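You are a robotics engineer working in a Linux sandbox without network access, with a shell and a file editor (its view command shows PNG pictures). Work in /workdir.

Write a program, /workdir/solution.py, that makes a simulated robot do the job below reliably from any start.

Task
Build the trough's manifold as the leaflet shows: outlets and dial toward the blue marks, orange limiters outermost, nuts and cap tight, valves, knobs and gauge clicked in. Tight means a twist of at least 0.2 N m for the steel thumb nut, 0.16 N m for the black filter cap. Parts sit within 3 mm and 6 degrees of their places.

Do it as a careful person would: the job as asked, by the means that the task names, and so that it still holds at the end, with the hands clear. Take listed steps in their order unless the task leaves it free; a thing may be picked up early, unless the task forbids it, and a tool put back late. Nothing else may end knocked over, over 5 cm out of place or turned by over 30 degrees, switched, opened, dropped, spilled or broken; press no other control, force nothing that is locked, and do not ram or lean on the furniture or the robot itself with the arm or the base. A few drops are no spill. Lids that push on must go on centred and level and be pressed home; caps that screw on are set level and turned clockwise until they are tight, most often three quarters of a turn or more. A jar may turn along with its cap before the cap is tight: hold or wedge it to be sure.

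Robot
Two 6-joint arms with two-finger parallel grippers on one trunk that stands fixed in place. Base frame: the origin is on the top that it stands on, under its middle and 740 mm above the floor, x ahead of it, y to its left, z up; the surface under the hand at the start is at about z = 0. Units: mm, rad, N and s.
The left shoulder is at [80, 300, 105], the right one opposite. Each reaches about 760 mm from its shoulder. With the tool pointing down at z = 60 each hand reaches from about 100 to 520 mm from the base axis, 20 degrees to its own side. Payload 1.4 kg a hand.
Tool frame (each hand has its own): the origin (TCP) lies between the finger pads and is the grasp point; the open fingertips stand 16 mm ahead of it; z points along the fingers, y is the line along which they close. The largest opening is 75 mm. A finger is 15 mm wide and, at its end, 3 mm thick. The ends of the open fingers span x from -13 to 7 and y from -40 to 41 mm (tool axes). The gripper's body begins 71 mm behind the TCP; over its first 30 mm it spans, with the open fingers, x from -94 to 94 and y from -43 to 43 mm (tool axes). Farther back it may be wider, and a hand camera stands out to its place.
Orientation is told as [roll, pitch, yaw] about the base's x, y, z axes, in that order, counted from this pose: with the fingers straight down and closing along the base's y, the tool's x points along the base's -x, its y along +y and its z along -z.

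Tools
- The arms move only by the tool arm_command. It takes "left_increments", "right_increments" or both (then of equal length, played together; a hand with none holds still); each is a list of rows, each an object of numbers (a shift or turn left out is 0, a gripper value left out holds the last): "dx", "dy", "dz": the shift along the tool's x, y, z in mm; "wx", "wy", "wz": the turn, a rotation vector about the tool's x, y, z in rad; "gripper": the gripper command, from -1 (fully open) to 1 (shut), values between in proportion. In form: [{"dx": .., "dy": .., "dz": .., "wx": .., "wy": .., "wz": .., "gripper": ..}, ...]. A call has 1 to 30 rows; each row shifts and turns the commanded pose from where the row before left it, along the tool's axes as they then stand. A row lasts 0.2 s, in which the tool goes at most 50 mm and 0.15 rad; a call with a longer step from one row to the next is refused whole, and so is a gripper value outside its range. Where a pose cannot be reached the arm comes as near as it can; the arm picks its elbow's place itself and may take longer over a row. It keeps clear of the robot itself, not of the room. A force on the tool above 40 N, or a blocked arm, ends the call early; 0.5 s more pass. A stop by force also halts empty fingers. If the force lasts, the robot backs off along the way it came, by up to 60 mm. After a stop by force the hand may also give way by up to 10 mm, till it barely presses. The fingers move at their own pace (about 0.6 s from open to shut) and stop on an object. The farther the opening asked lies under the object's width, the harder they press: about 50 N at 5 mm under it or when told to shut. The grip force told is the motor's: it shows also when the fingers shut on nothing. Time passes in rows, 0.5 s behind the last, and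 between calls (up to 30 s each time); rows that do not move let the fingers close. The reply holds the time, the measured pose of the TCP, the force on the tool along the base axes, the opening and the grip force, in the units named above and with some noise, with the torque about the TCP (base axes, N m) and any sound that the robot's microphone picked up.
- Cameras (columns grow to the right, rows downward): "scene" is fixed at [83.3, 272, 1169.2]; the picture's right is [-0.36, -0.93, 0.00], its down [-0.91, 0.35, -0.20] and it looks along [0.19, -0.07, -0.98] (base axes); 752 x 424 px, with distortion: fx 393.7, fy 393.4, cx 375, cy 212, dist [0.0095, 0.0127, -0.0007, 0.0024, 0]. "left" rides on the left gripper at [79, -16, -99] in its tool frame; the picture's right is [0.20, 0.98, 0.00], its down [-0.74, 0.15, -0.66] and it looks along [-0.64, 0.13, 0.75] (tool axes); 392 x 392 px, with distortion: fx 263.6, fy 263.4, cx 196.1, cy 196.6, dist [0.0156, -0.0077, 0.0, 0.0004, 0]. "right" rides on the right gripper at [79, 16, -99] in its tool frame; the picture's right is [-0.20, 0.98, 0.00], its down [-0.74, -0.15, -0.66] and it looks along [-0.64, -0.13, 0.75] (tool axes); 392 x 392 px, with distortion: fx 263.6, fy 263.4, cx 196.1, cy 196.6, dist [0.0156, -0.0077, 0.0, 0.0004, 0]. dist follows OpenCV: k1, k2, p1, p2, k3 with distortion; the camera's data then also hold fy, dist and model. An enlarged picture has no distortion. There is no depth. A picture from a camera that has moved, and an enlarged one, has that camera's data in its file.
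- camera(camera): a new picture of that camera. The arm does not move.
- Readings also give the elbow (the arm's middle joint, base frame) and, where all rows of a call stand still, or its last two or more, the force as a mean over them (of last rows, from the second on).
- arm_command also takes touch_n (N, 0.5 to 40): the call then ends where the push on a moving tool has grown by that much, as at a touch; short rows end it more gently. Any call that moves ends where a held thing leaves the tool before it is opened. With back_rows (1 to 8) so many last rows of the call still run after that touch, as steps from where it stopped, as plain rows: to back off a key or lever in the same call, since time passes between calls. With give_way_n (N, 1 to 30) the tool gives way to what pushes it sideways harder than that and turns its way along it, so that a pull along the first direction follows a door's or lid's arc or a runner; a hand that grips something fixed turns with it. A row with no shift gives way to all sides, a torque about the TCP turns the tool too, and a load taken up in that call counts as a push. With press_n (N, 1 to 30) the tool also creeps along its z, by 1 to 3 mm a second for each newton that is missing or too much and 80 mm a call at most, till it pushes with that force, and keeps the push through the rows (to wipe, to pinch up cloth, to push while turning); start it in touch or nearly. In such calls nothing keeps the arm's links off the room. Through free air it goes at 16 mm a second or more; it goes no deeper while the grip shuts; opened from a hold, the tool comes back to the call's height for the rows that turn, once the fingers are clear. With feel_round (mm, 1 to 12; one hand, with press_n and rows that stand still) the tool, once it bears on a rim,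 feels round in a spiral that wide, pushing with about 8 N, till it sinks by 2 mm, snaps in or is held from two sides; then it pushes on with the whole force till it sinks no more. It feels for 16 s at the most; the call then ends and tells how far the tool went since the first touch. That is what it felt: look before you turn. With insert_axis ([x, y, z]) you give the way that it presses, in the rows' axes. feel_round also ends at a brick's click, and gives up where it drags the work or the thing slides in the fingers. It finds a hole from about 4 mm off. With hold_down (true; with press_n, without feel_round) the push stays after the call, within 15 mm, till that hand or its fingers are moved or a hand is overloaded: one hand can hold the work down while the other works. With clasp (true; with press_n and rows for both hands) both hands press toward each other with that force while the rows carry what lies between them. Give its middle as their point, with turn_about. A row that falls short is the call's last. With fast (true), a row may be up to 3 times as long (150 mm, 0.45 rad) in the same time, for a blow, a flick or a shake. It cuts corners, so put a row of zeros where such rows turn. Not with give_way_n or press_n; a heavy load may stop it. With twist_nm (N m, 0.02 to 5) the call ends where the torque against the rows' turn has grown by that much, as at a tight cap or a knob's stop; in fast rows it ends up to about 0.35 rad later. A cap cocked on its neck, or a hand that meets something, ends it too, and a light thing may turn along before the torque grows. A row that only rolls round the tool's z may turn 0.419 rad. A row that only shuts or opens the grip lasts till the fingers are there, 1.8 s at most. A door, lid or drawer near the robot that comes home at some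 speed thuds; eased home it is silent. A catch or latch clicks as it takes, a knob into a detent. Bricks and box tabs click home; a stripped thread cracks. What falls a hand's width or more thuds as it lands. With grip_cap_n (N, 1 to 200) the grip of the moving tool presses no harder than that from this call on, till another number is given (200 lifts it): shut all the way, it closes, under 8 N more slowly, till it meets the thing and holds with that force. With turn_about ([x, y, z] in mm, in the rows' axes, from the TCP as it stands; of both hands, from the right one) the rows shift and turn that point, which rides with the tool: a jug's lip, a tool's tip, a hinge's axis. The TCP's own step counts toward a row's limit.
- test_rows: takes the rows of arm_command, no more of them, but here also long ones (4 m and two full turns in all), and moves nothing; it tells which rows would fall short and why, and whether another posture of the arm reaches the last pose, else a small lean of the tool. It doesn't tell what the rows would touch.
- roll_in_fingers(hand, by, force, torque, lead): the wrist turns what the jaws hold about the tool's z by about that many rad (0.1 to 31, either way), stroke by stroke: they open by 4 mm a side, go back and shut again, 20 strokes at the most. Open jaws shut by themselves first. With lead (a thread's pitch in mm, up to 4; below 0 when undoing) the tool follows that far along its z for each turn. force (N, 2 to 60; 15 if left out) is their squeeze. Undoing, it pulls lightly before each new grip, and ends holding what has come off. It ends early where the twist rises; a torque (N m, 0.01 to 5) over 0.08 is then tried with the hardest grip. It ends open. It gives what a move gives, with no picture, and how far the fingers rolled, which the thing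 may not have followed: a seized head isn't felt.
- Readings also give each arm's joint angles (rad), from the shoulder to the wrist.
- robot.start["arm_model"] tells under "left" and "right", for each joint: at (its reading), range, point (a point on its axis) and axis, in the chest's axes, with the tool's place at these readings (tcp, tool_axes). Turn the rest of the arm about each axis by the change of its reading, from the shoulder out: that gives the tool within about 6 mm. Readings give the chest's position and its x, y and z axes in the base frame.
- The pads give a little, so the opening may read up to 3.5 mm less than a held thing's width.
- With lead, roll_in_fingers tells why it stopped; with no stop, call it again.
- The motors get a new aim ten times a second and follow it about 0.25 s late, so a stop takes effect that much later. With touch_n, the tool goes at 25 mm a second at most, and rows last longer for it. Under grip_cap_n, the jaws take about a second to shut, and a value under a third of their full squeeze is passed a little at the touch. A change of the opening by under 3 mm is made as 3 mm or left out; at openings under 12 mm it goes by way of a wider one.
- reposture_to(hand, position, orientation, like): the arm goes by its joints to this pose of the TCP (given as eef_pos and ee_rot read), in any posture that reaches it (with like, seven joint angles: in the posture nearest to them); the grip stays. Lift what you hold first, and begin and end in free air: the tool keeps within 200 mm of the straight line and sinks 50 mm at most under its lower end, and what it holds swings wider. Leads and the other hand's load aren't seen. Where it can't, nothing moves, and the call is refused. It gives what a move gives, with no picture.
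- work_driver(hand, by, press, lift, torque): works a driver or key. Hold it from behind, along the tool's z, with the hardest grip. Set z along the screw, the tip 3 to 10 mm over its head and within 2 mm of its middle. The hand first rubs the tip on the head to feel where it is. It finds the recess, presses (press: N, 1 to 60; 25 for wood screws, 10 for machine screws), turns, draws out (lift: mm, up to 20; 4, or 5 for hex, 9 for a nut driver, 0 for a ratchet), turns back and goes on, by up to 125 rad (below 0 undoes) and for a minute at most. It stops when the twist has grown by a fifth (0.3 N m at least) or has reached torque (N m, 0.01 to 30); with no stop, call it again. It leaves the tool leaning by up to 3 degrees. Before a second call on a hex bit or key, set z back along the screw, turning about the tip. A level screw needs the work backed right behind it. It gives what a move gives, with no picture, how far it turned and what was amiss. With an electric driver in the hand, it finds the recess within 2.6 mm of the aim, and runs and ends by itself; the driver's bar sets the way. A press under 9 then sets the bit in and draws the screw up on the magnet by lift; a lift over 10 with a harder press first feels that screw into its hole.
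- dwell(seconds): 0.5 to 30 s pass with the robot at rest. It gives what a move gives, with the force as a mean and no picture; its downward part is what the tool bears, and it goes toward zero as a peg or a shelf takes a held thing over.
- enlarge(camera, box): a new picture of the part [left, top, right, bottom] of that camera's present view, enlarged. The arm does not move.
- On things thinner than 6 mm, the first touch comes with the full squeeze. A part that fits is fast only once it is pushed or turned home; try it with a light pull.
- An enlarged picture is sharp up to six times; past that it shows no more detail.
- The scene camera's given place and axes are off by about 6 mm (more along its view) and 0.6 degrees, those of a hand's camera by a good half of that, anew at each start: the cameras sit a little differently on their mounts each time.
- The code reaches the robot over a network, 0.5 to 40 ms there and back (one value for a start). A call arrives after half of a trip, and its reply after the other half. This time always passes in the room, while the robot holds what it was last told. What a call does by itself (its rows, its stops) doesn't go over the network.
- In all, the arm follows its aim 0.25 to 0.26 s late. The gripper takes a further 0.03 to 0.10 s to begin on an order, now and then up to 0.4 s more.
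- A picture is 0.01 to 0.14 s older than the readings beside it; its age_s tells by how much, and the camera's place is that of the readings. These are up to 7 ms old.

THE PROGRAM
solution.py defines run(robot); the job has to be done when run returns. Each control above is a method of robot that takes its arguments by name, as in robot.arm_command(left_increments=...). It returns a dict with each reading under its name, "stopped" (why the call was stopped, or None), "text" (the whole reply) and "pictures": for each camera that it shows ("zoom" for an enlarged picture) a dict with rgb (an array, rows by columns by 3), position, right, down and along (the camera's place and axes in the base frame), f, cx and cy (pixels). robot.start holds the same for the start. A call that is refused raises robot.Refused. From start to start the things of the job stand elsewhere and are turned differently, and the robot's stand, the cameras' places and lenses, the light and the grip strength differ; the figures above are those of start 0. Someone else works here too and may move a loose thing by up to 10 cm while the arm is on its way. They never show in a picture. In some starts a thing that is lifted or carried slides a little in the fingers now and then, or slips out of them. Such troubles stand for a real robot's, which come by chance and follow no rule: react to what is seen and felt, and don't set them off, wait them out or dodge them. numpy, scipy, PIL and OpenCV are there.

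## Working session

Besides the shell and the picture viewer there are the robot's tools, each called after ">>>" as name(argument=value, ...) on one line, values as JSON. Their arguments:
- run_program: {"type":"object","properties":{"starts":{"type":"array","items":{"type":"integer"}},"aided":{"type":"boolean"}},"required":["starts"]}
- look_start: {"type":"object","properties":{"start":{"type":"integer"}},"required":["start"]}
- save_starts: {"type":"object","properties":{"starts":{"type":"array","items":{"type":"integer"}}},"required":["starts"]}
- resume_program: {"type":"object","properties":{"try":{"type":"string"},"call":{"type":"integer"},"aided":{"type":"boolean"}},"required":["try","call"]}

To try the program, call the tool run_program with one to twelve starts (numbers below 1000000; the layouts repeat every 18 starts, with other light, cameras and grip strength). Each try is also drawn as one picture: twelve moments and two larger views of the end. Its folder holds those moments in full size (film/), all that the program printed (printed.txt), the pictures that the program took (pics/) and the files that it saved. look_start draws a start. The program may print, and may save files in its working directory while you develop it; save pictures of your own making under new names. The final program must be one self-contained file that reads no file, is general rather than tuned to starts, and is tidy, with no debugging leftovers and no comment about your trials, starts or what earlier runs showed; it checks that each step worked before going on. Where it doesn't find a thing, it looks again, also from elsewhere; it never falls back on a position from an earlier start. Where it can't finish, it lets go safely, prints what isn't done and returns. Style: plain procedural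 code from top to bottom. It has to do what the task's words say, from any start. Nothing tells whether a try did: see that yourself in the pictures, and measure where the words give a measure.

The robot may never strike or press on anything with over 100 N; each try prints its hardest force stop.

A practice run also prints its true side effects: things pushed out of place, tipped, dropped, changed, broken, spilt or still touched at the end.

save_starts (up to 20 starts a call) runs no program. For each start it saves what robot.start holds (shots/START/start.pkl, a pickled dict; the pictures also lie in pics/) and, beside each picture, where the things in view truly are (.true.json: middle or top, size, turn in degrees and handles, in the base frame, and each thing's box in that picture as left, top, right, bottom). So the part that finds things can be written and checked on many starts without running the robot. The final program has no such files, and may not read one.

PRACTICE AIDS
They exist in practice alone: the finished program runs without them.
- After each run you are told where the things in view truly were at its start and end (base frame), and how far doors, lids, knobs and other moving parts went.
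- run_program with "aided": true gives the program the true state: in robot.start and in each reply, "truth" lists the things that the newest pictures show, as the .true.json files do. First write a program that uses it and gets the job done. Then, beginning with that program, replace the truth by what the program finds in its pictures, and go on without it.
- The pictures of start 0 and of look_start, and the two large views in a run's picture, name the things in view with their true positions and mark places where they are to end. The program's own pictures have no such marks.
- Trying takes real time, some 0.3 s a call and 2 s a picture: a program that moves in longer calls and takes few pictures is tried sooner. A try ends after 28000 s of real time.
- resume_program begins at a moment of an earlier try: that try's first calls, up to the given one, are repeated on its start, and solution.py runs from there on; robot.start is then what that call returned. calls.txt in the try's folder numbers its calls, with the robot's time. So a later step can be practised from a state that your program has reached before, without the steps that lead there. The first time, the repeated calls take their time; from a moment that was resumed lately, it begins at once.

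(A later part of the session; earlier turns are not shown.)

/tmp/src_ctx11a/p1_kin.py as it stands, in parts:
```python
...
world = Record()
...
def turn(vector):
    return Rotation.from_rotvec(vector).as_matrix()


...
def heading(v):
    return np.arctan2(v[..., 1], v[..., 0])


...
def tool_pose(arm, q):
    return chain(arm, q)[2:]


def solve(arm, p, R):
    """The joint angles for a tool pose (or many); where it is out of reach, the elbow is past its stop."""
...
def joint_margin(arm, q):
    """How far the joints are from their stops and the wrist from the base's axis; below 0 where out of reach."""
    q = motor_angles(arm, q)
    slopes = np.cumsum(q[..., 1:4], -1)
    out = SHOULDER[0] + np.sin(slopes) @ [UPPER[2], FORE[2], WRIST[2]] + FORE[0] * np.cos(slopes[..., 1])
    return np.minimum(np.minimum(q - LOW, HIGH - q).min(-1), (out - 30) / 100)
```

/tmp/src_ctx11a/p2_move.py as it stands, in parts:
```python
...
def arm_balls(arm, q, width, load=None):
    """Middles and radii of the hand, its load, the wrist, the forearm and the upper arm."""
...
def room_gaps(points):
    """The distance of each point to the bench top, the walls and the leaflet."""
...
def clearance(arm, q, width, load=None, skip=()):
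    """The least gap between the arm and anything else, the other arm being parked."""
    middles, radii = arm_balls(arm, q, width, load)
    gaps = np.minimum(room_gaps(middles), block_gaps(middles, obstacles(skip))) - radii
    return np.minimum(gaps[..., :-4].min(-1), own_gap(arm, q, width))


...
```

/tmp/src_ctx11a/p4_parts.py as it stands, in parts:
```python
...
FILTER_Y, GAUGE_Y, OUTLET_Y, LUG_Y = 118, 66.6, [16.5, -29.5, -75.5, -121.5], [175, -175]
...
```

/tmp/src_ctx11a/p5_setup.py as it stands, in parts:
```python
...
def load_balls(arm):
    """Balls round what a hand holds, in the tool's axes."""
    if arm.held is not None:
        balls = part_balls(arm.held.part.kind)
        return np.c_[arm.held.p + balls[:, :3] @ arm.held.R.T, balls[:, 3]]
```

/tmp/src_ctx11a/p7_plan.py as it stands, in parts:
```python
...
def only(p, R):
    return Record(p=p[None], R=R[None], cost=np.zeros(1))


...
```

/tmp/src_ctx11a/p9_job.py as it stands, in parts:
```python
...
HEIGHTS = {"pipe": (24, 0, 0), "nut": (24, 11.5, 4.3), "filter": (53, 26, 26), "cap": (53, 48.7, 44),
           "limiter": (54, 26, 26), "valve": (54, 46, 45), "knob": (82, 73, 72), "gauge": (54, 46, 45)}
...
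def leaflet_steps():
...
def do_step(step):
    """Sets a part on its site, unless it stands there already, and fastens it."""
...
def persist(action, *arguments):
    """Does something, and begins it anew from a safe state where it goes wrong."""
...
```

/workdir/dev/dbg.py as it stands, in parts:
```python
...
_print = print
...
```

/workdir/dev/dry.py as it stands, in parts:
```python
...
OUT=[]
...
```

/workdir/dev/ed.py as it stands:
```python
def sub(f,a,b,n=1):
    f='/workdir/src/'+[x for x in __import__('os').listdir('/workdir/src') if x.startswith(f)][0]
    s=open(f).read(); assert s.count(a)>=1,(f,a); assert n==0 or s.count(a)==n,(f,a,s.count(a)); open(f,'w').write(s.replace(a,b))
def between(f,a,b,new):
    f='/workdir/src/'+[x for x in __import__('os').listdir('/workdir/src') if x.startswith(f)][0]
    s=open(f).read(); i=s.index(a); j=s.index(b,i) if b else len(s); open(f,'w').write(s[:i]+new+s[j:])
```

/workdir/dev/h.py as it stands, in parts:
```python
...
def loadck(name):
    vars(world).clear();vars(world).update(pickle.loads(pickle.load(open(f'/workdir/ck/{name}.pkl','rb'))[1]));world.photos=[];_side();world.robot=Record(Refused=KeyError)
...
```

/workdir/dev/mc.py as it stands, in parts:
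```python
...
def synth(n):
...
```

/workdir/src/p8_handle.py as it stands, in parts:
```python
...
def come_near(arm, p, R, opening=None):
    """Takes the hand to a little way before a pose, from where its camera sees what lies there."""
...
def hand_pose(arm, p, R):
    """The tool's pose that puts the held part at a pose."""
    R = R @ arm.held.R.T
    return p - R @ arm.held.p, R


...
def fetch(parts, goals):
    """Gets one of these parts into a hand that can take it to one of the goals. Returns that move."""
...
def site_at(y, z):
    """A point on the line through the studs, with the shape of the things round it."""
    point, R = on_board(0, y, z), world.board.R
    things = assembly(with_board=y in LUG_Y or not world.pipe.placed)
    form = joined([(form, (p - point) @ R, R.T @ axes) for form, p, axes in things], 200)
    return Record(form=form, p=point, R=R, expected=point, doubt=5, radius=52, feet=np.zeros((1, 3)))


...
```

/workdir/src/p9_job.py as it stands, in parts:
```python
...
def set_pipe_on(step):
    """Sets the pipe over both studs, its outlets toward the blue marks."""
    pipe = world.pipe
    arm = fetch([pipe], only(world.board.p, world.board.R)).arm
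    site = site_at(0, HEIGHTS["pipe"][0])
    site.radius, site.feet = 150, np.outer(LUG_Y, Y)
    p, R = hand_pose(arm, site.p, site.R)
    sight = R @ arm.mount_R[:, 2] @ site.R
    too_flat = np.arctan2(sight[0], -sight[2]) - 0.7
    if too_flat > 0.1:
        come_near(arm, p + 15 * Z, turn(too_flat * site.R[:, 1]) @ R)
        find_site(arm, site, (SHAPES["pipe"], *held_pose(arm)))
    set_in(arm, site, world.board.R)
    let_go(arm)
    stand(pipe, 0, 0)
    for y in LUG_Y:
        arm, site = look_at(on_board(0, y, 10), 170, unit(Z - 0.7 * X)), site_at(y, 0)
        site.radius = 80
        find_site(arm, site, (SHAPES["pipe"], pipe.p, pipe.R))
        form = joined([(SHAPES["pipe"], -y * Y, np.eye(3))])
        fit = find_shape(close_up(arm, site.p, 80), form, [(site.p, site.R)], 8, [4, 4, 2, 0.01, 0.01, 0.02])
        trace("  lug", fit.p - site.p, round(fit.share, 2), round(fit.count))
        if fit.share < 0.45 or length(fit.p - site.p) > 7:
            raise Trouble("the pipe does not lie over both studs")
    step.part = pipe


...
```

```bash
cd /workdir; export OMP_NUM_THREADS=1 OPENBLAS_NUM_THREADS=1; grep -E '^(17|35|53|89|125|215|233|251) ' /tmp/mc/a.txt | cut -c1-260; cat > /tmp/t.py <<'E'
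import sys; sys.argv=['x']; exec(open('/workdir/dev/mc.py').read())
import traceback
for n in (17,35,53,89,125,215,233,251):
    synth(n); OUT.clear()
    try: do_step(leaflet_steps()[0]); _print(n,'ok',OUT)
    except Trouble as e: _print(n,OUT,[ (f.name,f.lineno) for f in traceback.extract_tb(e.__traceback__)][1:], world.board.p)
E
python /tmp/t.py; cat src/p7*
```

```text
17 121 pip:l2.5/24>24 !!Setback: a pose is out of reach + pip:l2.3/24>24 !!Setback: a pose is out of reach + pip:l2.4/24>24 (rep) !!Setback: a pose is out of reach + pip:l2.0/24>24 !!Setback: a pose is out of reach + pip:r2.4/24>24 + pip:r2.5/0>0 + pip:r2.5/12
35 19 pip:l1.6/12>12 !!Setback: a pose is out of reach + pip:r2.4/24>24 + pip:r2.6/0>0 nut:l3.0/32>45 scl17 nut:l3.0/27>27 + nut:r3.0/37>40 scr18 fil:l2.9/0>0 cap:l2.9/0>0 scl31 lim:r2.5/0>0 lim:r1.6/30>30 + lim:r2.7/0>0 lim:r1.6/30>30 + lim:r2.8/0>0 lim:r2.5/
53 32 pip:l2.6/12>12 !!Setback: a pose is out of reach + pip:l2.4/12>12 (rep) !!Setback: a pose is out of reach + pip:l2.3/12>12 !!Setback: a pose is out of reach + pip:l1.9/24>24 (rep) !!Setback: a pose is out of reach + pip:r2.2/24>24 nut:l2.8/22>55 scl17 nu
89 20 pip:l2.5/24>24 !!Setback: a pose is out of reach + pip:l2.2/24>24 nut:l3.0/2>2 + nut:l3.0/32>45 scl17 nut:l3.0/3>3 + nut:r3.0/42>35 scr18 fil:r1.8/10>10 cap:l1.2/38>38 scl31 lim:r2.5/0>0 lim:r2.7/0>0 lim:r2.8/0>0 lim:r2.8/0>0 val:r2.6/50>40 val:r2.1/18>7
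125 26 pip:l2.5/24>24 !!Setback: a pose is out of reach + pip:l2.4/24>24 !!Setback: a pose is out of reach + pip:r2.2/24>24 nut:l2.4/42>35 scl17 nut:l2.1/21>21 + nut:l3.0/2>2 + nut:r3.0/42>35 scr18 fil:r1.8/10>10 !!Setback: no free way for the right arm + fil:
215 18 pip:l2.5/24>24 !!Setback: a pose is out of reach + pip:l2.4/24>24 !!Setback: a pose is out of reach + pip:l2.2/24>24 !!Setback: a pose is out of reach + pip:l2.0/24>24 !!Setback: a pose is out of reach + pip:l2.3/24>24 + pip:r2.5/0>0 + pip:r3.1/0>0 + pi
233 15 pip:l2.5/24>24 !!Setback: a pose is out of reach + pip:l2.3/24>24 !!Setback: a pose is out of reach + pip:l2.2/24>24 (rep) !!Setback: a pose is out of reach + pip:r2.0/24>24 + pip:r2.1/0>0 nut:r3.0/32>45 scl17 nut:l2.2/10>2 + nut:r3.0/27>50 scr18 fil:l2
251 10 pip:l2.5/24>24 !!Setback: a pose is out of reach + pip:r2.3/24>24 nut:r3.0/42>35 scl17 nut:l2.3/3>11 + nut:r2.3/22>55 scr18 fil:l2.9/0>0 cap:l2.9/0>0 scl31 lim:r2.5/0>0 lim:r2.7/0>0 lim:r2.7/0>0 lim:r2.8/0>0 val:r3.0/50>40 val:r3.0/15>75 val:r2.9/40>50 
17 ['pip:l2.5/24>24'] [('do_step', 318), ('set_pipe_on', 82), ('come_near', 83), ('travel', 226)] [335.5  -42.21  12.  ]
35 ['pip:l1.6/12>12'] [('do_step', 318), ('set_pipe_on', 84), ('set_in', 289), ('come_near', 83), ('travel', 226)] [335.5  -42.21  12.  ]
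53 ['pip:l2.6/12>12'] [('do_step', 318), ('set_pipe_on', 82), ('come_near', 83), ('travel', 226)] [335.5  -42.21  12.  ]
89 ['pip:l2.5/24>24'] [('do_step', 318), ('set_pipe_on', 82), ('come_near', 83), ('travel', 226)] [335.5  -42.21  12.  ]
125 ['pip:l2.5/24>24'] [('do_step', 318), ('set_pipe_on', 82), ('come_near', 83), ('travel', 226)] [335.5  -42.21  12.  ]
215 ['pip:l2.5/24>24'] [('do_step', 318), ('set_pipe_on', 82), ('come_near', 83), ('travel', 226)] [335.5  -42.21  12.  ]
233 ['pip:l2.5/24>24'] [('do_step', 318), ('set_pipe_on', 82), ('come_near', 83), ('travel', 226)] [335.5  -42.21  12.  ]
251 ['pip:l2.5/24>24'] [('do_step', 318), ('set_pipe_on', 82), ('come_near', 83), ('travel', 226)] [335.5  -42.21  12.  ]


# ---------------------------------------------------------------- choosing grips

# For each kind: its width in the fingers, the squeeze, and how far up it the fingertips end from above.
GRIPS = {"limiter": (15.7, 25, 9), "knob": (35, 50, 4), "cap": (37, 24, 13), "filter": (19, 20, 26),
         "valve": (24, 50, 13), "nut": (25, 45, 19.5), "gauge": (40, 50, 34), "pipe": (24.6, 50, 31)}
# How far up its axis the fingers cross a part that lies, and how far past the axis their tips go.
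CROSSING = {"limiter": (12, 2), "knob": (10, 4), "cap": (18, 5.5), "filter": (28, 3),
            "valve": (19, 5.5), "nut": (27.5, 5.5), "gauge": (42, 5.5)}
GAUGE_THICK, HOVER = 21.4, 42


def grip(point, lean, depth, width, cost, frame=np.eye(3)):
    """The tool's pose in a part's axes, its fingertips by depth past a point; lean 0 comes from above."""
    R = frame @ rot(1, -np.radians(lean)) @ DOWN
    return Record(p=point + R[:, 2] * (depth - 16), R=R, width=width, least=width, play=16, cost=cost)


def flipped(grips):
    """The grips, and the same with the camera on the other side."""
    return grips + [Record(**dict(vars(g), R=g.R @ rot(2, np.pi))) for g in grips]


def grips_for(part):
    """The grips that suit the way in which a part rests."""
    kind, (width, _, tips), tall = part.kind, GRIPS[part.kind], SIZES[part.kind][0]
    if kind == "pipe":
        return [grip(np.array([0, OUTLET_Y[0], tips + abs(lean) / 7]), lean, 0, width,
                     0.9 * np.sin(yaw) ** 2 + abs(lean) / 60, rot(2, yaw))
                for yaw in np.radians(np.arange(0, 360, 15)) for lean in (0, -12, -24, 12, 24)]
    if is_upright(part.R):
        return [grip((tips + 5 + 5.5 * np.sin(np.radians(abs(lean)))) * Z, lean, 5, width, abs(lean) / 25)
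                for lean in (0, -10, -20, -30, -38, -45, 10, 20, 30, 38, 45, 52)]
    crossing, depth = CROSSING[kind]
    if is_upright(-part.R):
        width = 15 if kind == "nut" else width
        return flipped([grip((tall - crossing) * Z, lean, depth, width, 0) for lean in range(115, 156, 5)])
    if kind == "gauge" and abs(part.R[2, 1]) > 0.7:
        return flipped([grip(crossing * Z, lean, depth, GAUGE_THICK, 0, ON_RIM.T) for lean in range(35, 130, 5)])
    grips = [grip(crossing * Z, lean, depth, width, 0) for lean in range(35, 130, 5)]
    if kind == "gauge":
        grips += [grip(crossing * Z, lean, depth, width, 0.1, rot(0, spin))
                  for lean in range(45, 136, 15) for spin in (-0.9, -0.45, 0.45, 0.9)]
    else:
        grips += [grip(tall / 2 * Z, lean, 4.5, tall, 0.6, rot(0, np.pi / 2)) for lean in range(38, 143, 13)]
    return flipped(grips)


def rough_grips(part, count=6000):
    """Random pinches from any side, which hold a part well enough to get it out of a tight place."""
    uniform, tall = world.random.uniform, SIZES[part.kind][0]
    turns = rot(2, uniform(-np.pi, np.pi, count)) @ rot(1, uniform(-1.3, 1.3, count))
    turns = part.R.T @ turns @ rot(0, uniform(-0.6, 0.6, count)) @ DOWN
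    points, grips = edges_of(SHAPES[part.kind], 99 * Z, 4)[0], []
    for R, (height, depth, spare) in zip(turns, uniform([0.15 * tall, 0, 0], [0.9 * tall, 5, 8], (count, 3))):
        across, skew = (points - height * Z) @ R[:, 1], min(abs(R[2, 1]), 1.5 * length(R[:2, 1]))
        p = height * Z + R[:, 1] * (across.max() + across.min()) / 2 + R[:, 2] * (depth - 16)
        grips.append(Record(p=p, R=R, width=np.ceil((np.ptp(across) + spare) / 2) * 2, least=10, play=7,
                            cost=2 * skew ** 2 + (5 - depth) / 12 + (8 - spare) / 16 + abs(height / tall - 0.6)))
    return grips


def is_upright(R):
    return R[2, 2] > 0.8


def has_fallen_over(part):
    """Whether a part has to be set on the bench another way up before it can be used."""
    return is_upright(-part.R) or RESTING[part.kind][0][0] == 0 and not is_upright(part.R)


def spun(p, R, step=10):
    """A pose, turned about its own z in steps, with no cost for any of them."""
    turns = R @ rot(2, np.radians(np.arange(0, 360, step)))
    return Record(p=np.tile(p, (len(turns), 1)), R=turns, cost=np.zeros(len(turns)))


def only(p, R):
    return Record(p=p[None], R=R[None], cost=np.zeros(1))


def same_poses(part):
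    """The poses that can't be told from the part's own."""
    if part.kind in ("pipe", "gauge"):
        return only(part.p, part.R)
    if abs(part.R[2, 2]) > 0.8:
        return spun(part.p, part.R)
    spins = np.array([0, -0.18, 0.18, -0.36, 0.36])
    return Record(p=np.tile(part.p, (5, 1)), R=part.R @ rot(2, spins), cost=1.5 * abs(spins))


def sight_is_barred(arm, p, R):
    """For each tool pose, whether the leaflet hides the fingertips' place from the camera as the hand comes near."""
    tips, eye = p + 12 * R[..., 2], p + R @ (arm.mount_p - HOVER * Z)
    return room_gaps(np.linspace(tips, eye, 6)[1:]).min(0) < 0


def merits(arm, part, poses, grips, play):
    """For each pose of a part and each grip: how well the arm can come down to it, from above 0 to 3.

    After setbacks chance has a say in it, so that other grips get their turn.
    """
    merit = np.zeros((len(poses.p), len(grips)))
    for width in {g.width for g in grips}:
        some = [i for i, g in enumerate(grips) if g.width == width]
        p = poses.p[:, None] + apply(poses.R[:, None], [grips[i].p for i in some])
        R = poses.R[:, None] @ np.array([grips[i].R for i in some])
        q = solve(arm, p, R)
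        margin = joint_margin(arm, q)
        good = margin > 0.025
        if good.any():
            q = np.linspace(q[good], over(arm, q[good], HOVER), 3)
            gap = clearance(arm, q, width + play, skip=[part]).min(0)
            room = clearance(arm, q[0] - SHOULDER_JOINT * 0.02, width + play + 8, skip=[part])
            value = 1 + np.minimum(margin[good] / 0.25, (q[0, :, 2] - BENT) / 0.2).clip(-0.9, 1)
            value += np.minimum(room / 9, gap / 2.5).clip(0, 1) - sight_is_barred(arm, p[good], R[good])
            merit[np.ix_(np.arange(len(p)), some)] += np.bincount(np.flatnonzero(good), value * (gap > 0.8),
                                                                  good.size).reshape(good.shape)
    costs = poses.cost[:, None] + [g.cost for g in grips]
    costs = costs + world.unrest * (world.random.random(merit.shape) + world.random.random() - 0.5)
    return np.where(merit > 0, np.maximum(merit - costs, 0.01), 0)


def best_move(arm, part, starts, goals, grips):
    """The best way for an arm to take a part from one of the starts to one of the goals, or None."""
    taking = merits(arm, part, starts, grips, grips[0].play)
    usable = np.argsort(-taking.max(0))[:min(taking.any(0).sum(), 120)]
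    if not len(usable):
        return None
    taking, grips = taking[:, usable], [grips[i] for i in usable]
    setting = merits(arm, part, goals, grips, 8)
    if is_upright(goals.R[0]) and not is_upright(starts.R[0]):
        setting *= [abs(g.R[2, 1]) < 0.01 for g in grips]
    if goals.p[0, 2] > BOARD_TOP and part.kind in ("nut", "limiter"):
        setting *= np.interp([unit(g.p + g.R @ arm.mount_p)[2] for g in grips], [0.35, 0.6], [0.4, 1])
    merit = np.minimum(taking.max(0), setting.max(0)) * (0.7 + 0.05 * (taking.max(0) + setting.max(0)))
    if not merit.any():
        return None
    g = merit.argmax()
    i, j = taking[:, g].argmax(), setting[:, g].argmax()
    return Record(arm=arm, part=part, grip=grips[g], merit=merit[g],
                  start=(starts.p[i], starts.R[i]), goal=(goals.p[j], goals.R[j]))


def best_of(moves):
    return max(filter(None, moves), key=lambda move: move.merit, default=None)


def direct_move(part, goals):
    return best_of(best_move(arm, part, same_poses(part), goals, grips_for(part)) for arm in world.arms)


def free_spots(part):
    """Points of the bench with room for a part, the roomiest first."""
    points = GRID[::8, ::8].reshape(-1, 3)
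    points = points[on_bench(points) & (points[:, 0] > 130)]
    room = np.minimum(block_gaps(points + 5 * Z, obstacles([part])), room_gaps(points + 99 * Z))
    room = np.minimum(room, 70) - 0.12 * abs(np.min([length(points - arm.base) for arm in world.arms], 0) - 310)
    spots = []
    for i in np.argsort(-room):
        if room[i] > 22 and all(length(points[i] - spot) > 55 for spot in spots):
            spots.append(points[i])
    return spots


def rough_move(part):
    """A move that only gets a part out onto open bench, the same way up as it is, or None."""
    middle, grips = middle_of(part.kind, part.p, part.R), rough_grips(part)
    spots, turns = np.array(free_spots(part)[:10]), rot(2, np.arange(6) * np.pi / 3)
    places = spots[:, None] + apply(turns, part.p - middle * [1, 1, 0] - ground_under(middle) * Z)
    goals = Record(p=places.reshape(-1, 3), R=np.tile(turns @ part.R, (len(spots), 1, 1)),
                   cost=np.arange(6 * len(spots)) / 200)
    return best_of(best_move(arm, part, only(part.p, part.R), goals, grips) for arm in world.arms)


def relay_move(part, goals):
    """A move to a free spot on the bench from which the part can then be taken on, or None.

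    A part that has fallen over is turned by nearly a quarter turn, and drops the rest of the way by itself.
    """
    starts, grips, best, ways = same_poses(part), grips_for(part), None, RESTING[part.kind]
    able = [(arm, [g for g, fits in zip(grips, merits(arm, part, starts, grips, 16).any(0)) if fits])
            for arm in world.arms]
    tilt, height = ways[0]
    if has_fallen_over(part):
        tilt, height = (100, ways[1][1] + 4) if is_upright(-part.R) else (12, height + 3)
    for count, spot in enumerate(free_spots(part)[:40]):
        for p, R in resting_poses(part.kind, spot, tilt, height)[::2]:
            staged = Record(**dict(vars(part), p=p, R=R))
            move = best_of(best_move(arm, part, starts, same_poses(staged), some) for arm, some in able if some)
            if move and (best is None or move.merit > best.merit):
                world.parts[:] = [staged if other is part else other for other in world.parts]
                onward = move if is_upright(-part.R) else direct_move(staged, goals)
                world.parts[:] = [part if other is staged else other for other in world.parts]
                if onward:
                    move.merit = min(move.merit, onward.merit)
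                    best = best_of([best, move])
        if best and best.merit > 2 - count / 20:
            break
    return best
```

```bash
cd /workdir; export OMP_NUM_THREADS=1 OPENBLAS_NUM_THREADS=1; cat > /tmp/t.py <<'E'
import sys; sys.argv=['x']; exec(open('/workdir/dev/mc.py').read())
for n in (17,35,53,89,125,215,233,251):
    synth(n); OUT.clear()
    pipe=world.pipe
    arm = fetch([pipe], only(world.board.p, world.board.R)).arm
    site = site_at(0, HEIGHTS["pipe"][0])
    p, R = hand_pose(arm, site.p, site.R)
    sight = R @ arm.mount_R[:, 2] @ site.R
    too_flat = np.arctan2(sight[0], -sight[2]) - 0.7
    out=[]
    for sh in (1,.75,.5,.25,0):
        RR=turn(sh*too_flat * site.R[:, 1]) @ R
        out.append([round(float(joint_margin(arm,solve(arm,pp,RR))),2) for pp in (p+15*Z,p+15*Z-42*RR[:,2]+4*Z)])
    _print(n,OUT,round(too_flat,2),out,solve(arm,p,R), heading(R[:,0]))
E
python /tmp/t.py; sed -n 1,159p src/p1*
```

```text
17 ['pip:l2.5/24>24'] 0.42 [[-0.09, -0.45], [0.05, -0.19], [0.17, -0.03], [0.28, 0.11], [0.39, 0.23]] [-0.9   0.48  1.4   1.   -0.32 -0.87] -3.137615306018211
35 ['pip:l1.6/12>12'] -0.33 [[0.29, 0.11], [0.2, 0.01], [0.1, -0.11], [-0.0, -0.25], [-0.11, -0.5]] [-0.67  0.82  0.92  1.49  0.2  -1.19] -2.6140177633029293
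53 ['pip:l2.6/12>12'] 0.21 [[-0.1, -0.45], [-0.03, -0.33], [0.04, -0.2], [0.11, -0.11], [0.17, -0.03]] [-0.83  0.63  1.16  1.22 -0.15 -0.83] -3.1376179524006793
89 ['pip:l2.5/24>24'] 0.42 [[-0.09, -0.45], [0.05, -0.19], [0.17, -0.03], [0.28, 0.11], [0.39, 0.23]] [-0.9   0.48  1.4   1.   -0.32 -0.87] -3.137614513417194
125 ['pip:l2.5/24>24'] 0.42 [[-0.09, -0.45], [0.05, -0.19], [0.17, -0.03], [0.28, 0.11], [0.39, 0.23]] [-0.9   0.48  1.4   1.   -0.32 -0.87] -3.137615639237237
215 ['pip:l2.5/24>24'] 0.42 [[-0.09, -0.45], [0.05, -0.19], [0.17, -0.03], [0.28, 0.11], [0.39, 0.23]] [-0.9   0.48  1.4   1.   -0.32 -0.87] -3.137614806708978
233 ['pip:l2.5/24>24'] 0.42 [[-0.09, -0.45], [0.05, -0.19], [0.17, -0.03], [0.28, 0.11], [0.39, 0.23]] [-0.9   0.48  1.4   1.   -0.32 -0.87] -3.137616326523241
251 ['pip:l2.5/24>24'] 0.42 [[-0.09, -0.45], [0.05, -0.19], [0.17, -0.03], [0.28, 0.11], [0.39, 0.23]] [-0.9   0.48  1.4   1.   -0.32 -0.87] -3.1376146712320807
"""Builds the trough's manifold with two arms and their hand cameras.

Units are mm, rad and N. A pose is a place p and a matrix R whose columns are its axes.
"""
from types import SimpleNamespace as Record

import cv2
import numpy as np
from scipy.optimize import least_squares
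from scipy.spatial.transform import Rotation

X, Y, Z = np.eye(3)
DOWN = np.diag([-1.0, 1.0, -1.0])
world = Record()


class Trouble(Exception):
    """A step did not work."""


# ---------------------------------------------------------------- geometry

def unit(v):
    return v / np.maximum(np.linalg.norm(v, axis=-1, keepdims=True), 1e-9)


def length(v):
    return np.linalg.norm(v, axis=-1)


def rot(axis, angle):
    """Turns about base axis 0, 1 or 2, for one angle or many."""
    angle = np.asarray(angle, float)
    R = np.zeros(angle.shape + (3, 3))
    i, j = (axis + 1) % 3, (axis + 2) % 3
    R[..., axis, axis] = 1
    R[..., i, i] = R[..., j, j] = np.cos(angle)
    R[..., j, i] = np.sin(angle)
    R[..., i, j] = -np.sin(angle)
    return R


def turn(vector):
    return Rotation.from_rotvec(vector).as_matrix()


def turn_vector(R):
    return Rotation.from_matrix(R).as_rotvec()


def apply(R, v):
    return (R @ np.asarray(v, float)[..., None])[..., 0]


def wrap(angle):
    return (angle + np.pi) % (2 * np.pi) - np.pi


def heading(v):
    return np.arctan2(v[..., 1], v[..., 0])


# ---------------------------------------------------------------- kinematics

# Joints: base, shoulder, elbow, wrist pitch, wrist yaw, roll.
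LOW = np.array([-2.55, -1.3, 0.38, -1.51, -1.5, -2.03])
HIGH = np.array([2.55, 2.02, 3.02, 1.51, 1.5, 2.03])
BENT = 0.72
SHOULDER, UPPER, FORE, WRIST = [20, 0, 105], [0, 0, 264], [-60, 0, 245], [0, 0, 74]
TOOL = np.array([44, 0, 166.3])
MASS = np.array([1.4, 1.0, 0.7, 0.8])
CARRIED_BY = np.array([[1, 1, 1, 1], [1, 1, 1, 1], [0, 1, 1, 1],
                       [0, 0, 1, 1], [0, 0, 0, 1], [0, 0, 0, 1]])

# An arm's errors: 6 joint offsets, 6 sags per N m, the camera's shift and turn on its mount,
# the tilt of its foot, and how far its tool begins from where it is read.
ERROR_MEAN = np.r_[0, 0.004, -0.002, 0, 0, 0, 0, 0.0009, 0.0018, 0.005, 0.008, 0, np.zeros(6), 0, -0.017, 0, 0, 0]
ERROR_SPREAD = np.r_[0.011, 0.006, 0.008, 0.042, 0.035, 0.045, 1e-6, 0.0003, 0.001, 0.003, 0.004, 0.003,
                     3.5, 3.5, 3.5, 0.004, 0.004, 0.004, 0.003, 0.006, 1, 1, 1]


def chain(arm, q):
    """The joints' places and axes and the tool's pose, for one set of angles or many."""
    q = np.asarray(q, float)
    base = arm.tilt @ rot(2, q[..., 0])
    upper = base @ rot(1, q[..., 1])
    fore = upper @ rot(1, q[..., 2])
    wrist = fore @ rot(1, q[..., 3])
    R = wrist @ rot(0, q[..., 4]) @ rot(2, q[..., 5])
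    shoulder = arm.base + base @ SHOULDER
    elbow = shoulder + upper @ UPPER
    pitch = elbow + fore @ FORE
    yaw = pitch + wrist @ WRIST
    places = np.stack([arm.base + 0 * yaw, shoulder, elbow, pitch, yaw, yaw], -2)
    across = base[..., 1]
    axes = np.stack([base[..., 2], across, across, across, wrist[..., 0], R[..., 2]], -2)
    return places, axes, yaw + R @ TOOL, R


def tool_pose(arm, q):
    return chain(arm, q)[2:]


def solve(arm, p, R):
    """The joint angles for a tool pose (or many); where it is out of reach, the elbow is past its stop."""
    w = (p - R @ TOOL - arm.base) @ arm.tilt
    base = heading(w)
    local = rot(2, -base) @ arm.tilt.T @ R
    slope = np.arctan2(local[..., 0, 2], local[..., 2, 2]) % (2 * np.pi)
    r = length(w[..., :2]) - SHOULDER[0] - WRIST[2] * np.sin(slope)
    z = w[..., 2] - SHOULDER[2] - WRIST[2] * np.cos(slope)
    a, b = UPPER[2], length(FORE)
    bend = np.arccos(np.clip((r * r + z * z - a * a - b * b) / (2 * a * b), -1, 1))
    shoulder = np.arctan2(r, z) - np.arctan2(b * np.sin(bend), a + b * np.cos(bend))
    elbow = bend - np.arctan2(FORE[0], FORE[2])
    return np.stack([base, shoulder, elbow, slope - shoulder - elbow,
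                     -np.arcsin(np.clip(local[..., 1, 2], -1, 1)),
                     np.arctan2(local[..., 1, 0], local[..., 1, 1])], -1)


def weight_torques(arm, q):
    places, axes, p, R = chain(arm.told, q)
    middles = np.stack([places[..., 1:3, :].mean(-2), places[..., 2:4, :].mean(-2),
                        places[..., 4, :], p + R @ [-40, 0, -110]], -2)
    levers = middles[..., None, :, :] - places[..., :, None, :]
    moments = (levers * (CARRIED_BY * MASS)[..., None]).sum(-2)
    return (np.cross(moments, -0.00981 * Z) * axes).sum(-1)


def true_angles(arm, q, errors=None):
    """Where the joints truly stand when the motors read q."""
    errors = arm.errors if errors is None else errors
    return q + errors[:6] + errors[6:12] * weight_torques(arm, q)


def footing(arm, errors):
    """Where the foot of an arm with these errors truly stands, and how it is tilted."""
    tilted = Record(base=arm.told.base, tilt=turn([*errors[18:20], 0]))
    astray = tool_pose(tilted, true_angles(arm, arm.first, errors))[0] - tool_pose(arm.told, arm.first)[0]
    return Record(base=tilted.base - astray + errors[20:], tilt=tilted.tilt)


def set_errors(arm, errors):
    arm.errors = errors
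    vars(arm).update(vars(footing(arm, errors)))


def motor_angles(arm, q):
    """What the motors have to read for the joints to stand truly at q."""
    guess = q - (true_angles(arm, q) - q)
    return guess - (true_angles(arm, guess) - q)


def joint_margin(arm, q):
    """How far the joints are from their stops and the wrist from the base's axis; below 0 where out of reach."""
    q = motor_angles(arm, q)
    slopes = np.cumsum(q[..., 1:4], -1)
    out = SHOULDER[0] + np.sin(slopes) @ [UPPER[2], FORE[2], WRIST[2]] + FORE[0] * np.cos(slopes[..., 1])
    return np.minimum(np.minimum(q - LOW, HIGH - q).min(-1), (out - 30) / 100)
```

```bash
cd /workdir; export OMP_NUM_THREADS=1 OPENBLAS_NUM_THREADS=1; cat > /tmp/e.py <<'E'
exec(open('/workdir/dev/ed.py').read())
sub('p9','''    pipe = world.pipe
    arm = fetch([pipe], only(world.board.p, world.board.R)).arm
    site = site_at(0, HEIGHTS["pipe"][0])
    site.radius, site.feet = 150, np.outer(LUG_Y, Y)
''','''    pipe, site = world.pipe, site_at(0, HEIGHTS["pipe"][0])
    site.radius, site.feet = 150, np.outer(LUG_Y, Y)
    arm = fetch([pipe], only(site.p, site.R)).arm
''')
sub('p9','''    if too_flat > 0.1:
        come_near(arm, p + 15 * Z, turn(too_flat * site.R[:, 1]) @ R)
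''','''    steeper = turn(np.outer([1, 0.75, 0.5], too_flat * site.R[:, 1])) @ R
    steeper = steeper[joint_margin(arm, solve(arm, p + 15 * Z, steeper)) > 0.02]
    if too_flat > 0.1 and len(steeper):
        come_near(arm, p + 15 * Z, steeper[0])
''')
E
python /tmp/e.py; cat > /tmp/t.py <<'E'
import sys; sys.argv=['x']; exec(open('/workdir/dev/mc.py').read())
import traceback
for n in list(range(-18,0))+[17,35,53,89,125,215,233,251]:
    if n<0: loadck(f'L{n+18}')
    else: synth(n)
    OUT.clear()
    try: do_step(leaflet_steps()[0]); _print(n%18,n,'ok',OUT)
    except Trouble as e: _print(n,OUT,[ (f.name,f.lineno) for f in traceback.extract_tb(e.__traceback__)][1:], world.board.p)
E
python /tmp/t.py; grep -h '^pipe [lr]' runs/03[79]_*/trace.txt | cut -c1-100; cat src/p5*
```

```text
0 -18 ok ['pip:l2.7/12>12']
1 -17 ok ['pip:l3.0/0>0']
2 -16 ok ['pip:l3.0/0>0']
3 -15 ok ['pip:l2.7/12>12']
4 -14 ok ['pip:l3.0/0>0']
5 -13 ok ['pip:l2.0/0>0']
6 -12 ok ['pip:l2.7/12>12']
7 -11 ok ['pip:l2.7/12>12']
8 -10 ok ['pip:l2.7/12>12']
9 -9 ok ['pip:l2.7/12>12']
10 -8 ok ['pip:l2.7/12>12']
11 -7 ok ['pip:r2.8/0>0']
12 -6 ok ['pip:l3.0/0>0']
13 -5 ok ['pip:l3.0/0>0']
14 -4 ok ['pip:l2.7/12>12']
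15 -3 ok ['pip:l3.0/0>0']
16 -2 ok ['pip:r2.5/24>24']
17 -1 ok ['pip:l2.4/24>24']
17 17 ok ['pip:l2.5/24>24']
17 35 ok ['pip:r2.5/24>24', '+', 'pip:r2.7/12>12']
17 53 ok ['pip:l2.5/12>12']
17 89 ok ['pip:l2.5/24>24']
17 125 ok ['pip:l2.5/24>24']
17 215 ok ['pip:l2.5/24>24']
17 233 ok ['pip:l2.5/24>24']
17 251 ok ['pip:l2.5/24>24']
pipe left 2.7 [470.  257.8  -0. ] 0 0 12 12 262.1
pipe left 2.7 [465.1 183.9  -0. ] 0 0 12 12 263.8
pipe left 2.7 [475.5 139.    0. ] 0 0 12 12 270.0
pipe left 3.0 [446.6 297.5   0. ] 0 0 0 0 246.4
pipe left 3.0 [464.3 321.4   0. ] 0 0 0 0 262.8
pipe left 3.0 [416.2 334.1   0. ] 0 0 0 0 245.9
pipe left 2.7 [482.6  65.5  -0. ] 0 0 12 12 246.5
pipe right 2.8 [ 453.4 -140.3    0. ] 0 0 0 0 382.0
pipe left 2.0 [458.9 315.1   0. ] 0 0 0 0 257.8
pipe left 2.7 [435.8  28.8   0. ] 0 0 12 12 256.0
pipe left 2.7 [472.7 405.5   0. ] 0 0 12 12 368.4
pipe left 2.4 [482.8 -16.7   0. ] 0 0 24 24 268.9
pipe left 2.7 [490. 276.  -0.] 0 0 12 12 242.2
pipe left 3.0 [448.5 288.6   0. ] 0 0 0 0 262.8
pipe left 2.7 [469.4 258.3  -0. ] 0 0 12 12 251.8
pipe left 3.0 [442.2 273.1   0. ] 0 0 0 0 547.9
pipe left 2.7 [475.3 139.   -0. ] 0 0 12 12 230.0
pipe left 2.7 [463.4 448.4   0. ] 0 0 12 12 248.7
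pipe left 3.0 [407.4 218.8   0. ] 0 0 0 0 251.4
pipe left 2.7 [472.6 405.7   0. ] 0 0 12 12 269.8
pipe left 3.0 [461.6 322.7   0. ] 0 0 0 0 375.1
pipe right 2.5 [486.8 -51.2   0. ] 0 0 24 24 398.2
pipe left 2.4 [481.8 -16.9   0. ] 0 0 24 24 244.4


# ---------------------------------------------------------------- what is known of the bench

def make_arm(start, name):
    side = 1 if name == "left" else -1
    picture = start["pictures"][name]
    p = np.array(start[name + "_eef_pos"])
    R = Rotation.from_euler("xyz", start[name + "_ee_rot"]).as_matrix() @ DOWN
    told = Record(side=side, base=np.array([60.0, 300 * side, 0]), tilt=np.eye(3))
    arm = Record(name=name, side=side, told=told, first=solve(told, p, R), parked=PARKED * [side, 1, 1, 1, 1, 1],
                 mount_p=np.array([79, -16.4 * side, -99.25]), mount_R=R.T @ picture_axes(picture),
                 f=picture["f"], centre=np.array([picture["cx"], picture["cy"]]),
                 aim=solve(told, p, R), came_from=solve(told, p, R), held=None, refused=[], looks=[],
                 wood=np.array([0.2, -0.38, 4.8]), wood_pixels=[])
    set_errors(arm, ERROR_MEAN)
    return arm


def set_up(robot):
    world.__dict__.clear()
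    world.robot, world.random, world.heard, world.unrest = robot, np.random.default_rng(1), "", 0
    world.bench, world.board, world.pipe = None, None, None
    world.parts, world.sightings, world.photos = [], [], []
    world.arms = left, right = make_arm(robot.start, "left"), make_arm(robot.start, "right")
    left.other, right.other = right, left
    take_readings(robot.start)


def on_board(x, y, z=0.0):
    """A point given from the middle between the two studs, on the board's top."""
    return world.board.p + world.board.R @ [x, y, z]


def foot_blocks(arm):
    return blocks_at(Record(p=arm.told.base, R=np.eye(3)), flat_box(0, 0, 35, 103, 62))


def obstacles(skip=()):
    """Blocks for the robot's own feet, the fixed things on the bench and the parts."""
    blocks = [block((0, 0), (0, 0), 56, 100), block((0, 0), (-10, 0), 44, 900)]
    for arm in world.arms:
        blocks += foot_blocks(arm) + [block(arm.told.base, arm.told.base, 46, 150)]
    if world.bench is not None:
        blocks += slabs() + [block(on_board(0, y), on_board(0, y), 3, BOARD_TOP + 24) for y in LUG_Y]
        blocks += blocks_at(world.bench, NEIGHBOURS)
    for part in world.parts:
        if part.p is not None and not any(part is other for other in skip):
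            blocks += part_blocks(part)
    return blocks


def blocks_at(pose, stretches):
    """Blocks from stretches (a, b, radius, top) that are given in the axes of a pose."""
    return [block(pose.p + pose.R[:, :2] @ a, pose.p + pose.R[:, :2] @ b, radius, pose.p[2] + top)
            for a, b, radius, top in stretches]


def flat_box(x, y, half_x, half_y, top):
    """Stretches that fill a box and its corners."""
    return [((x + side, y - half_y + radius), (x + side, y + half_y - radius), radius, top)
            for side, radius in ((0, half_x), (0.7 * half_x, 0.3 * half_x), (-0.7 * half_x, 0.3 * half_x))]


def slabs():
    """Blocks for the board and the holders."""
    holders = [stretch for x, y, half in HOLDERS for stretch in flat_box(x, y, 25, half, HOLDER_TOP)]
    return blocks_at(world.board, flat_box(-8, 0, 52.5, 200, 0)) + blocks_at(world.bench, holders)


def ground_under(point):
    return max([b[5] for b in slabs() if block_gaps(point * [1, 1, 0], [b]) < 0], default=0)


def part_blocks(part):
    if part.kind == "pipe":
        stretches = [((0, y), (0, y), 12.5, RIM) for y in [GAUGE_Y] + OUTLET_Y]
        stretches += [((0, FILTER_Y), (0, FILTER_Y), 15, RIM), ((0, FILTER_Y), (20, FILTER_Y), 12, 24),
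                      ((0, -132), (0, 132), 14, 26), ((0, -175), (0, 175), 11, 4), ((-20, -118), (-20, 13), 16, 22)]
        return blocks_at(part, stretches)
    tall, radius = SIZES[part.kind]
    axis = part.R[:, 2]
    inset = min(radius * (1 - abs(axis[2])) * 0.8, tall / 2)
    a, b = part.p + axis * inset, part.p + axis * (tall - inset)
    return [block(a, b, radius, max(a[2], b[2]) + min(radius, 12.5) * length(axis[:2]))]


def part_balls(kind):
    """Balls round a part, in its own axes."""
    if kind == "pipe":
        return np.array([[0, y, z, 20] for y in range(-170, 171, 34) for z in (16, 38) if z < 20 or abs(y) < 140]
                        + [[-24, y, 13, 13] for y in OUTLET_Y], float)
    tall, radius = SIZES[kind]
    return np.array([[0, 0, z, radius] for z in (min(radius, tall / 2), max(tall - radius, tall / 2))], float)


def load_balls(arm):
    """Balls round what a hand holds, in the tool's axes."""
    if arm.held is not None:
        balls = part_balls(arm.held.part.kind)
        return np.c_[arm.held.p + balls[:, :3] @ arm.held.R.T, balls[:, 3]]
```

```bash
cd /workdir; export OMP_NUM_THREADS=1 OPENBLAS_NUM_THREADS=1; cat > /tmp/t.py <<'E'
import sys; A=[int(a) for a in sys.argv[1:]]; sys.argv=['x']; exec(open('/workdir/dev/mc.py').read())
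import traceback
_travel=travel
def travel(arm,goal,opening=None):
    try: _travel(arm,goal,opening)
    except Trouble as e:
        st=[f.name for f in traceback.extract_stack()][-5:-1]
        if 'look_at' not in st:
            w=max(arm.width,opening or 0)
            _print('  ',e,st,arm.held and arm.held.part.kind,'from',arm.q,arm.p.round(),round(float(clearance(arm,arm.q,w,load_balls(arm))),1),'to',goal,tool_pose(arm,goal)[0].round(),round(float(clearance(arm,goal,w,load_balls(arm))),1),flush=True)
        raise
for n in A:
    synth(n); OUT.clear(); _print(n)
    for step in leaflet_steps():
        try: persist(do_step,step)
        except Trouble: _print('FAILED'); break
E
python /tmp/t.py 18 23 29 62 65 72 99 > /tmp/o1 2>&1 & python /tmp/t.py 131 141 198 224 235 247 125 > /tmp/o2 2>&1; wait; cat /tmp/o1 /tmp/o2 | cut -c1-330
```

```text
18
   no free way for the left arm ['do_step', 'set_on', 'set_in', 'come_near'] limiter from [-1.42  0.46  1.48  1.24  0.18 -1.24] [ 47. -71.  75.] 7.9 to [-0.47  0.23  1.56  1.46 -0.13  0.92] [337. 222. 137.] 45.4
   no free way for the left arm ['do_step', 'set_on', 'set_in', 'come_near'] limiter from [-1.42  0.46  1.48  1.24  0.18 -1.24] [ 47. -71.  75.] 7.9 to [-0.5   0.18  1.63  1.43 -0.14  1.07] [335. 222. 137.] 45.4
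23
   no free way for the right arm ['do_step', 'set_on', 'set_in', 'come_near'] valve from [-0.17 -0.12  2.25  1.24 -0.13  0.53] [ 211. -278.   69.] 11.6 to [1.4  0.75 1.28 0.24 1.13 0.65] [296. 223. 112.] 4.9
29
   no free way for the left arm ['come_near', 'travel', 'travel', 'park'] None from [-1.35  0.91  0.87  0.69 -1.22 -0.89] [ 325. -219.  134.] 7.0 to [ 0.8  -0.75  1.75  1.4   0.    0.  ] [160. 399. 273.] -22.3
   no free way for the left arm ['do_step', 'click_in', 'come_over', 'come_near'] None from [-0.8  -0.75  1.75  1.4   0.   -0.  ] [ 165. -405.  273.] 67.2 to [ 0.14  0.04  1.75  1.36 -0.    1.48] [ 334. -220.  133.] 23.7
62
   no free way for the right arm ['set_on', 'fetch', 'take', 'come_near'] None from [-0.8  -0.75  1.75  1.4   0.    0.  ] [ 156. -401.  274.] 62.6 to [-0.3  -0.98  2.81  0.56 -0.63 -0.84] [ 261. -285.   64.] 7.8
65
   no free way for the left arm ['come_near', 'travel', 'travel', 'park'] None from [-1.35  0.91  0.87  0.69 -1.22 -0.89] [ 325. -219.  134.] 7.0 to [ 0.8  -0.75  1.75  1.4   0.    0.  ] [160. 399. 273.] -22.3
   no free way for the left arm ['do_step', 'click_in', 'come_over', 'come_near'] None from [-0.8  -0.75  1.75  1.4   0.   -0.  ] [ 165. -405.  273.] 67.2 to [ 0.14  0.04  1.75  1.36 -0.    1.48] [ 334. -220.  133.] 23.7
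72
   no free way for the left arm ['do_step', 'set_on', 'set_in', 'come_near'] limiter from [-1.43  0.4   1.58  1.06  0.19 -1.42] [ 47. -95.  73.] 7.4 to [-0.76  0.29  1.49  1.45 -0.15  1.15] [332. 131. 137.] 45.4
99
   no free way for the right arm ['set_on', 'fetch', 'lay_down', 'lay_down'] limiter from [ 1.32  0.3   1.72  1.12 -0.18  1.49] [68. 48. 75.] 6.4 to [ 1.07  0.32  1.72  1.19 -0.16  1.07] [142.   0.  68.] 16.8
   no free way for the right arm ['set_on', 'fetch', 'lay_down', 'lay_down'] limiter from [ 1.32  0.3   1.72  1.12 -0.18  1.49] [68. 48. 75.] 6.4 to [ 1.24  0.51  1.45  1.35 -0.04  0.19] [141.   2.  68.] 37.1
131
   no free way for the left arm ['set_on', 'fetch', 'take', 'come_near'] None from [-0.27  0.19  1.62  1.43 -0.12  0.77] [335. 275. 133.] 49.9 to [-1.43  0.36  1.6   1.18  0.02 -1.43] [ 71. -60.  71.] 9.1
141
   no free way for the right arm ['do_step', 'set_on', 'set_in', 'come_near'] valve from [ 1.91 -0.74  2.62  0.72  0.6   0.78] [  85. -101.   67.] 15.4 to [ 1.37  0.93  0.75  1.27  0.76 -1.85] [329. 187. 134.] 8.5
198
   no free way for the right arm ['do_step', 'set_on', 'set_in', 'come_near'] valve from [ 2.14 -0.27  2.34  1.07  0.31 -0.9 ] [  48. -107.   69.] 16.0 to [1.43 0.73 1.33 0.25 1.15 0.69] [285. 223. 103.] 3.2
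224
   no free way for the left arm ['set_on', 'fetch', 'take', 'come_near'] None from [-0.77  0.36  1.34  1.47  0.02  1.4 ] [338.  84. 146.] 32.5 to [-1.42  0.47  1.48  1.19  0.02 -1.6 ] [ 70. -94.  66.] 5.4
235
   no free way for the left arm ['set_on', 'fetch', 'take', 'come_near'] None from [-0.19 -0.05  1.78  1.42  0.    0.73] [286. 279. 150.] 36.1 to [-1.37  0.46  1.53  1.22  0.18 -1.19] [ 64. -68.  66.] 6.3
247
   no free way for the right arm ['do_step', 'set_on', 'set_in', 'come_near'] valve from [ 0.6   0.26  1.88  1.14  0.31 -1.13] [ 333. -219.   70.] 24.9 to [1.38 0.79 1.16 0.43 1.06 0.75] [287. 222. 107.] 8.3
125
   no free way for the right arm ['do_step', 'set_on', 'set_in', 'come_near'] filter from [ 1.29  0.31  1.63  1.2  -0.18  1.46] [71. 47. 92.] 5.7 to [ 1.06  0.64  0.94  1.42  0.16 -1.91] [332.  74. 150.] 41.1
   no free way for the right arm ['set_on', 'fetch', 'lay_down', 'lay_down'] filter from [ 1.29  0.31  1.63  1.2  -0.18  1.46] [71. 47. 92.] 5.7 to [-1.02  0.2   1.81  1.18  0.18 -1.37] [ 142. -599.   85.] 42.0
```

```bash
cd /workdir; export OMP_NUM_THREADS=1 OPENBLAS_NUM_THREADS=1; cat > /tmp/t.py <<'E'
import sys; sys.argv=['x']; exec(open('/workdir/dev/mc.py').read())
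for L in range(18):
    loadck(f'L{L}')
    a=world.arms[0]
    m,r=arm_balls(a,a.parked,75)
    g=room_gaps(m)-r
    _print(L,world.bench.p.round(),[round(float(clearance(a,a.parked,w)),1) for a in world.arms for w in (0,75)],g.argmin(),len(g),m[g.argmin()].round(),r[g.argmin()],len(a.refused))
E
python /tmp/t.py; ls runs/037_start47/film; ls shots/11/pics
```

```text
0 [335. 261.   0.] [66.5, 66.5, 68.0, 68.0] 67 68 [ 78. 314. 102.] 54.0 0
1 [286. 309.   0.] [65.1, 65.1, 63.5, 63.5] 67 68 [ 77. 308. 103.] 54.0 0
2 [336. 261.   0.] [66.4, 66.4, 68.4, 68.4] 67 68 [ 82. 316. 104.] 54.0 0
3 [334. 213.   0.] [58.3, 58.3, 67.4, 67.4] 67 68 [ 69. 318. 102.] 54.0 0
4 [337. 260.   0.] [61.4, 61.4, 52.9, 52.9] 67 68 [ 77. 316. 101.] 54.0 0
5 [335. 260.   0.] [63.9, 63.9, 66.0, 66.0] 67 68 [ 79. 313. 101.] 54.0 0
6 [337.  60.   0.] [74.3, 74.3, 63.2, 63.2] 67 68 [ 94. 317.  98.] 54.0 0
7 [285.   9.   0.] [58.1, 58.1, 62.8, 62.8] 67 68 [ 71. 315. 105.] 54.0 0
8 [337. 159.   0.] [60.3, 60.3, 62.6, 62.6] 67 68 [ 72. 314. 106.] 54.0 0
9 [336. 160.   0.] [62.4, 62.4, 57.6, 57.6] 67 68 [ 78. 317. 104.] 54.0 0
10 [336. 360.   0.] [57.1, 57.1, 56.4, 56.4] 67 68 [ 71. 317. 104.] 54.0 0
11 [ 334. -144.    0.] [-14.7, -36.2, 67.2, 67.2] 23 68 [140. 448. 380.] 13.0 0
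12 [287. 209.   0.] [71.9, 71.9, 53.3, 53.3] 67 68 [ 92. 315. 101.] 54.0 0
13 [336. 260.   0.] [63.5, 63.5, 55.8, 55.8] 67 68 [ 77. 315. 103.] 54.0 0
14 [335. 360.   0.] [62.8, 62.8, 64.6, 64.6] 67 68 [ 78. 316. 100.] 54.0 0
15 [337. 262.   0.] [62.5, 62.5, 75.3, 75.3] 67 68 [ 76. 316. 103.] 54.0 0
16 [337. -41.   0.] [66.8, 64.9, 56.3, 56.3] 67 68 [ 82. 315. 104.] 54.0 0
17 [335. -42.   0.] [54.6, 54.6, 51.8, 51.8] 67 68 [ 62. 312. 107.] 54.0 0
00_0s.png
01_45s.png
02_126s.png
03_200s.png
04_311s.png
05_625s.png
06_777s.png
07_1066s.png
08_1320s.png
09_1625s.png
10_2221s.png
11_2415s.png
000_left.json
000_left.png
000_left.true.json
000_right.json
000_right.png
000_right.true.json
000_scene.json
000_scene.png
000_scene.true.json
```

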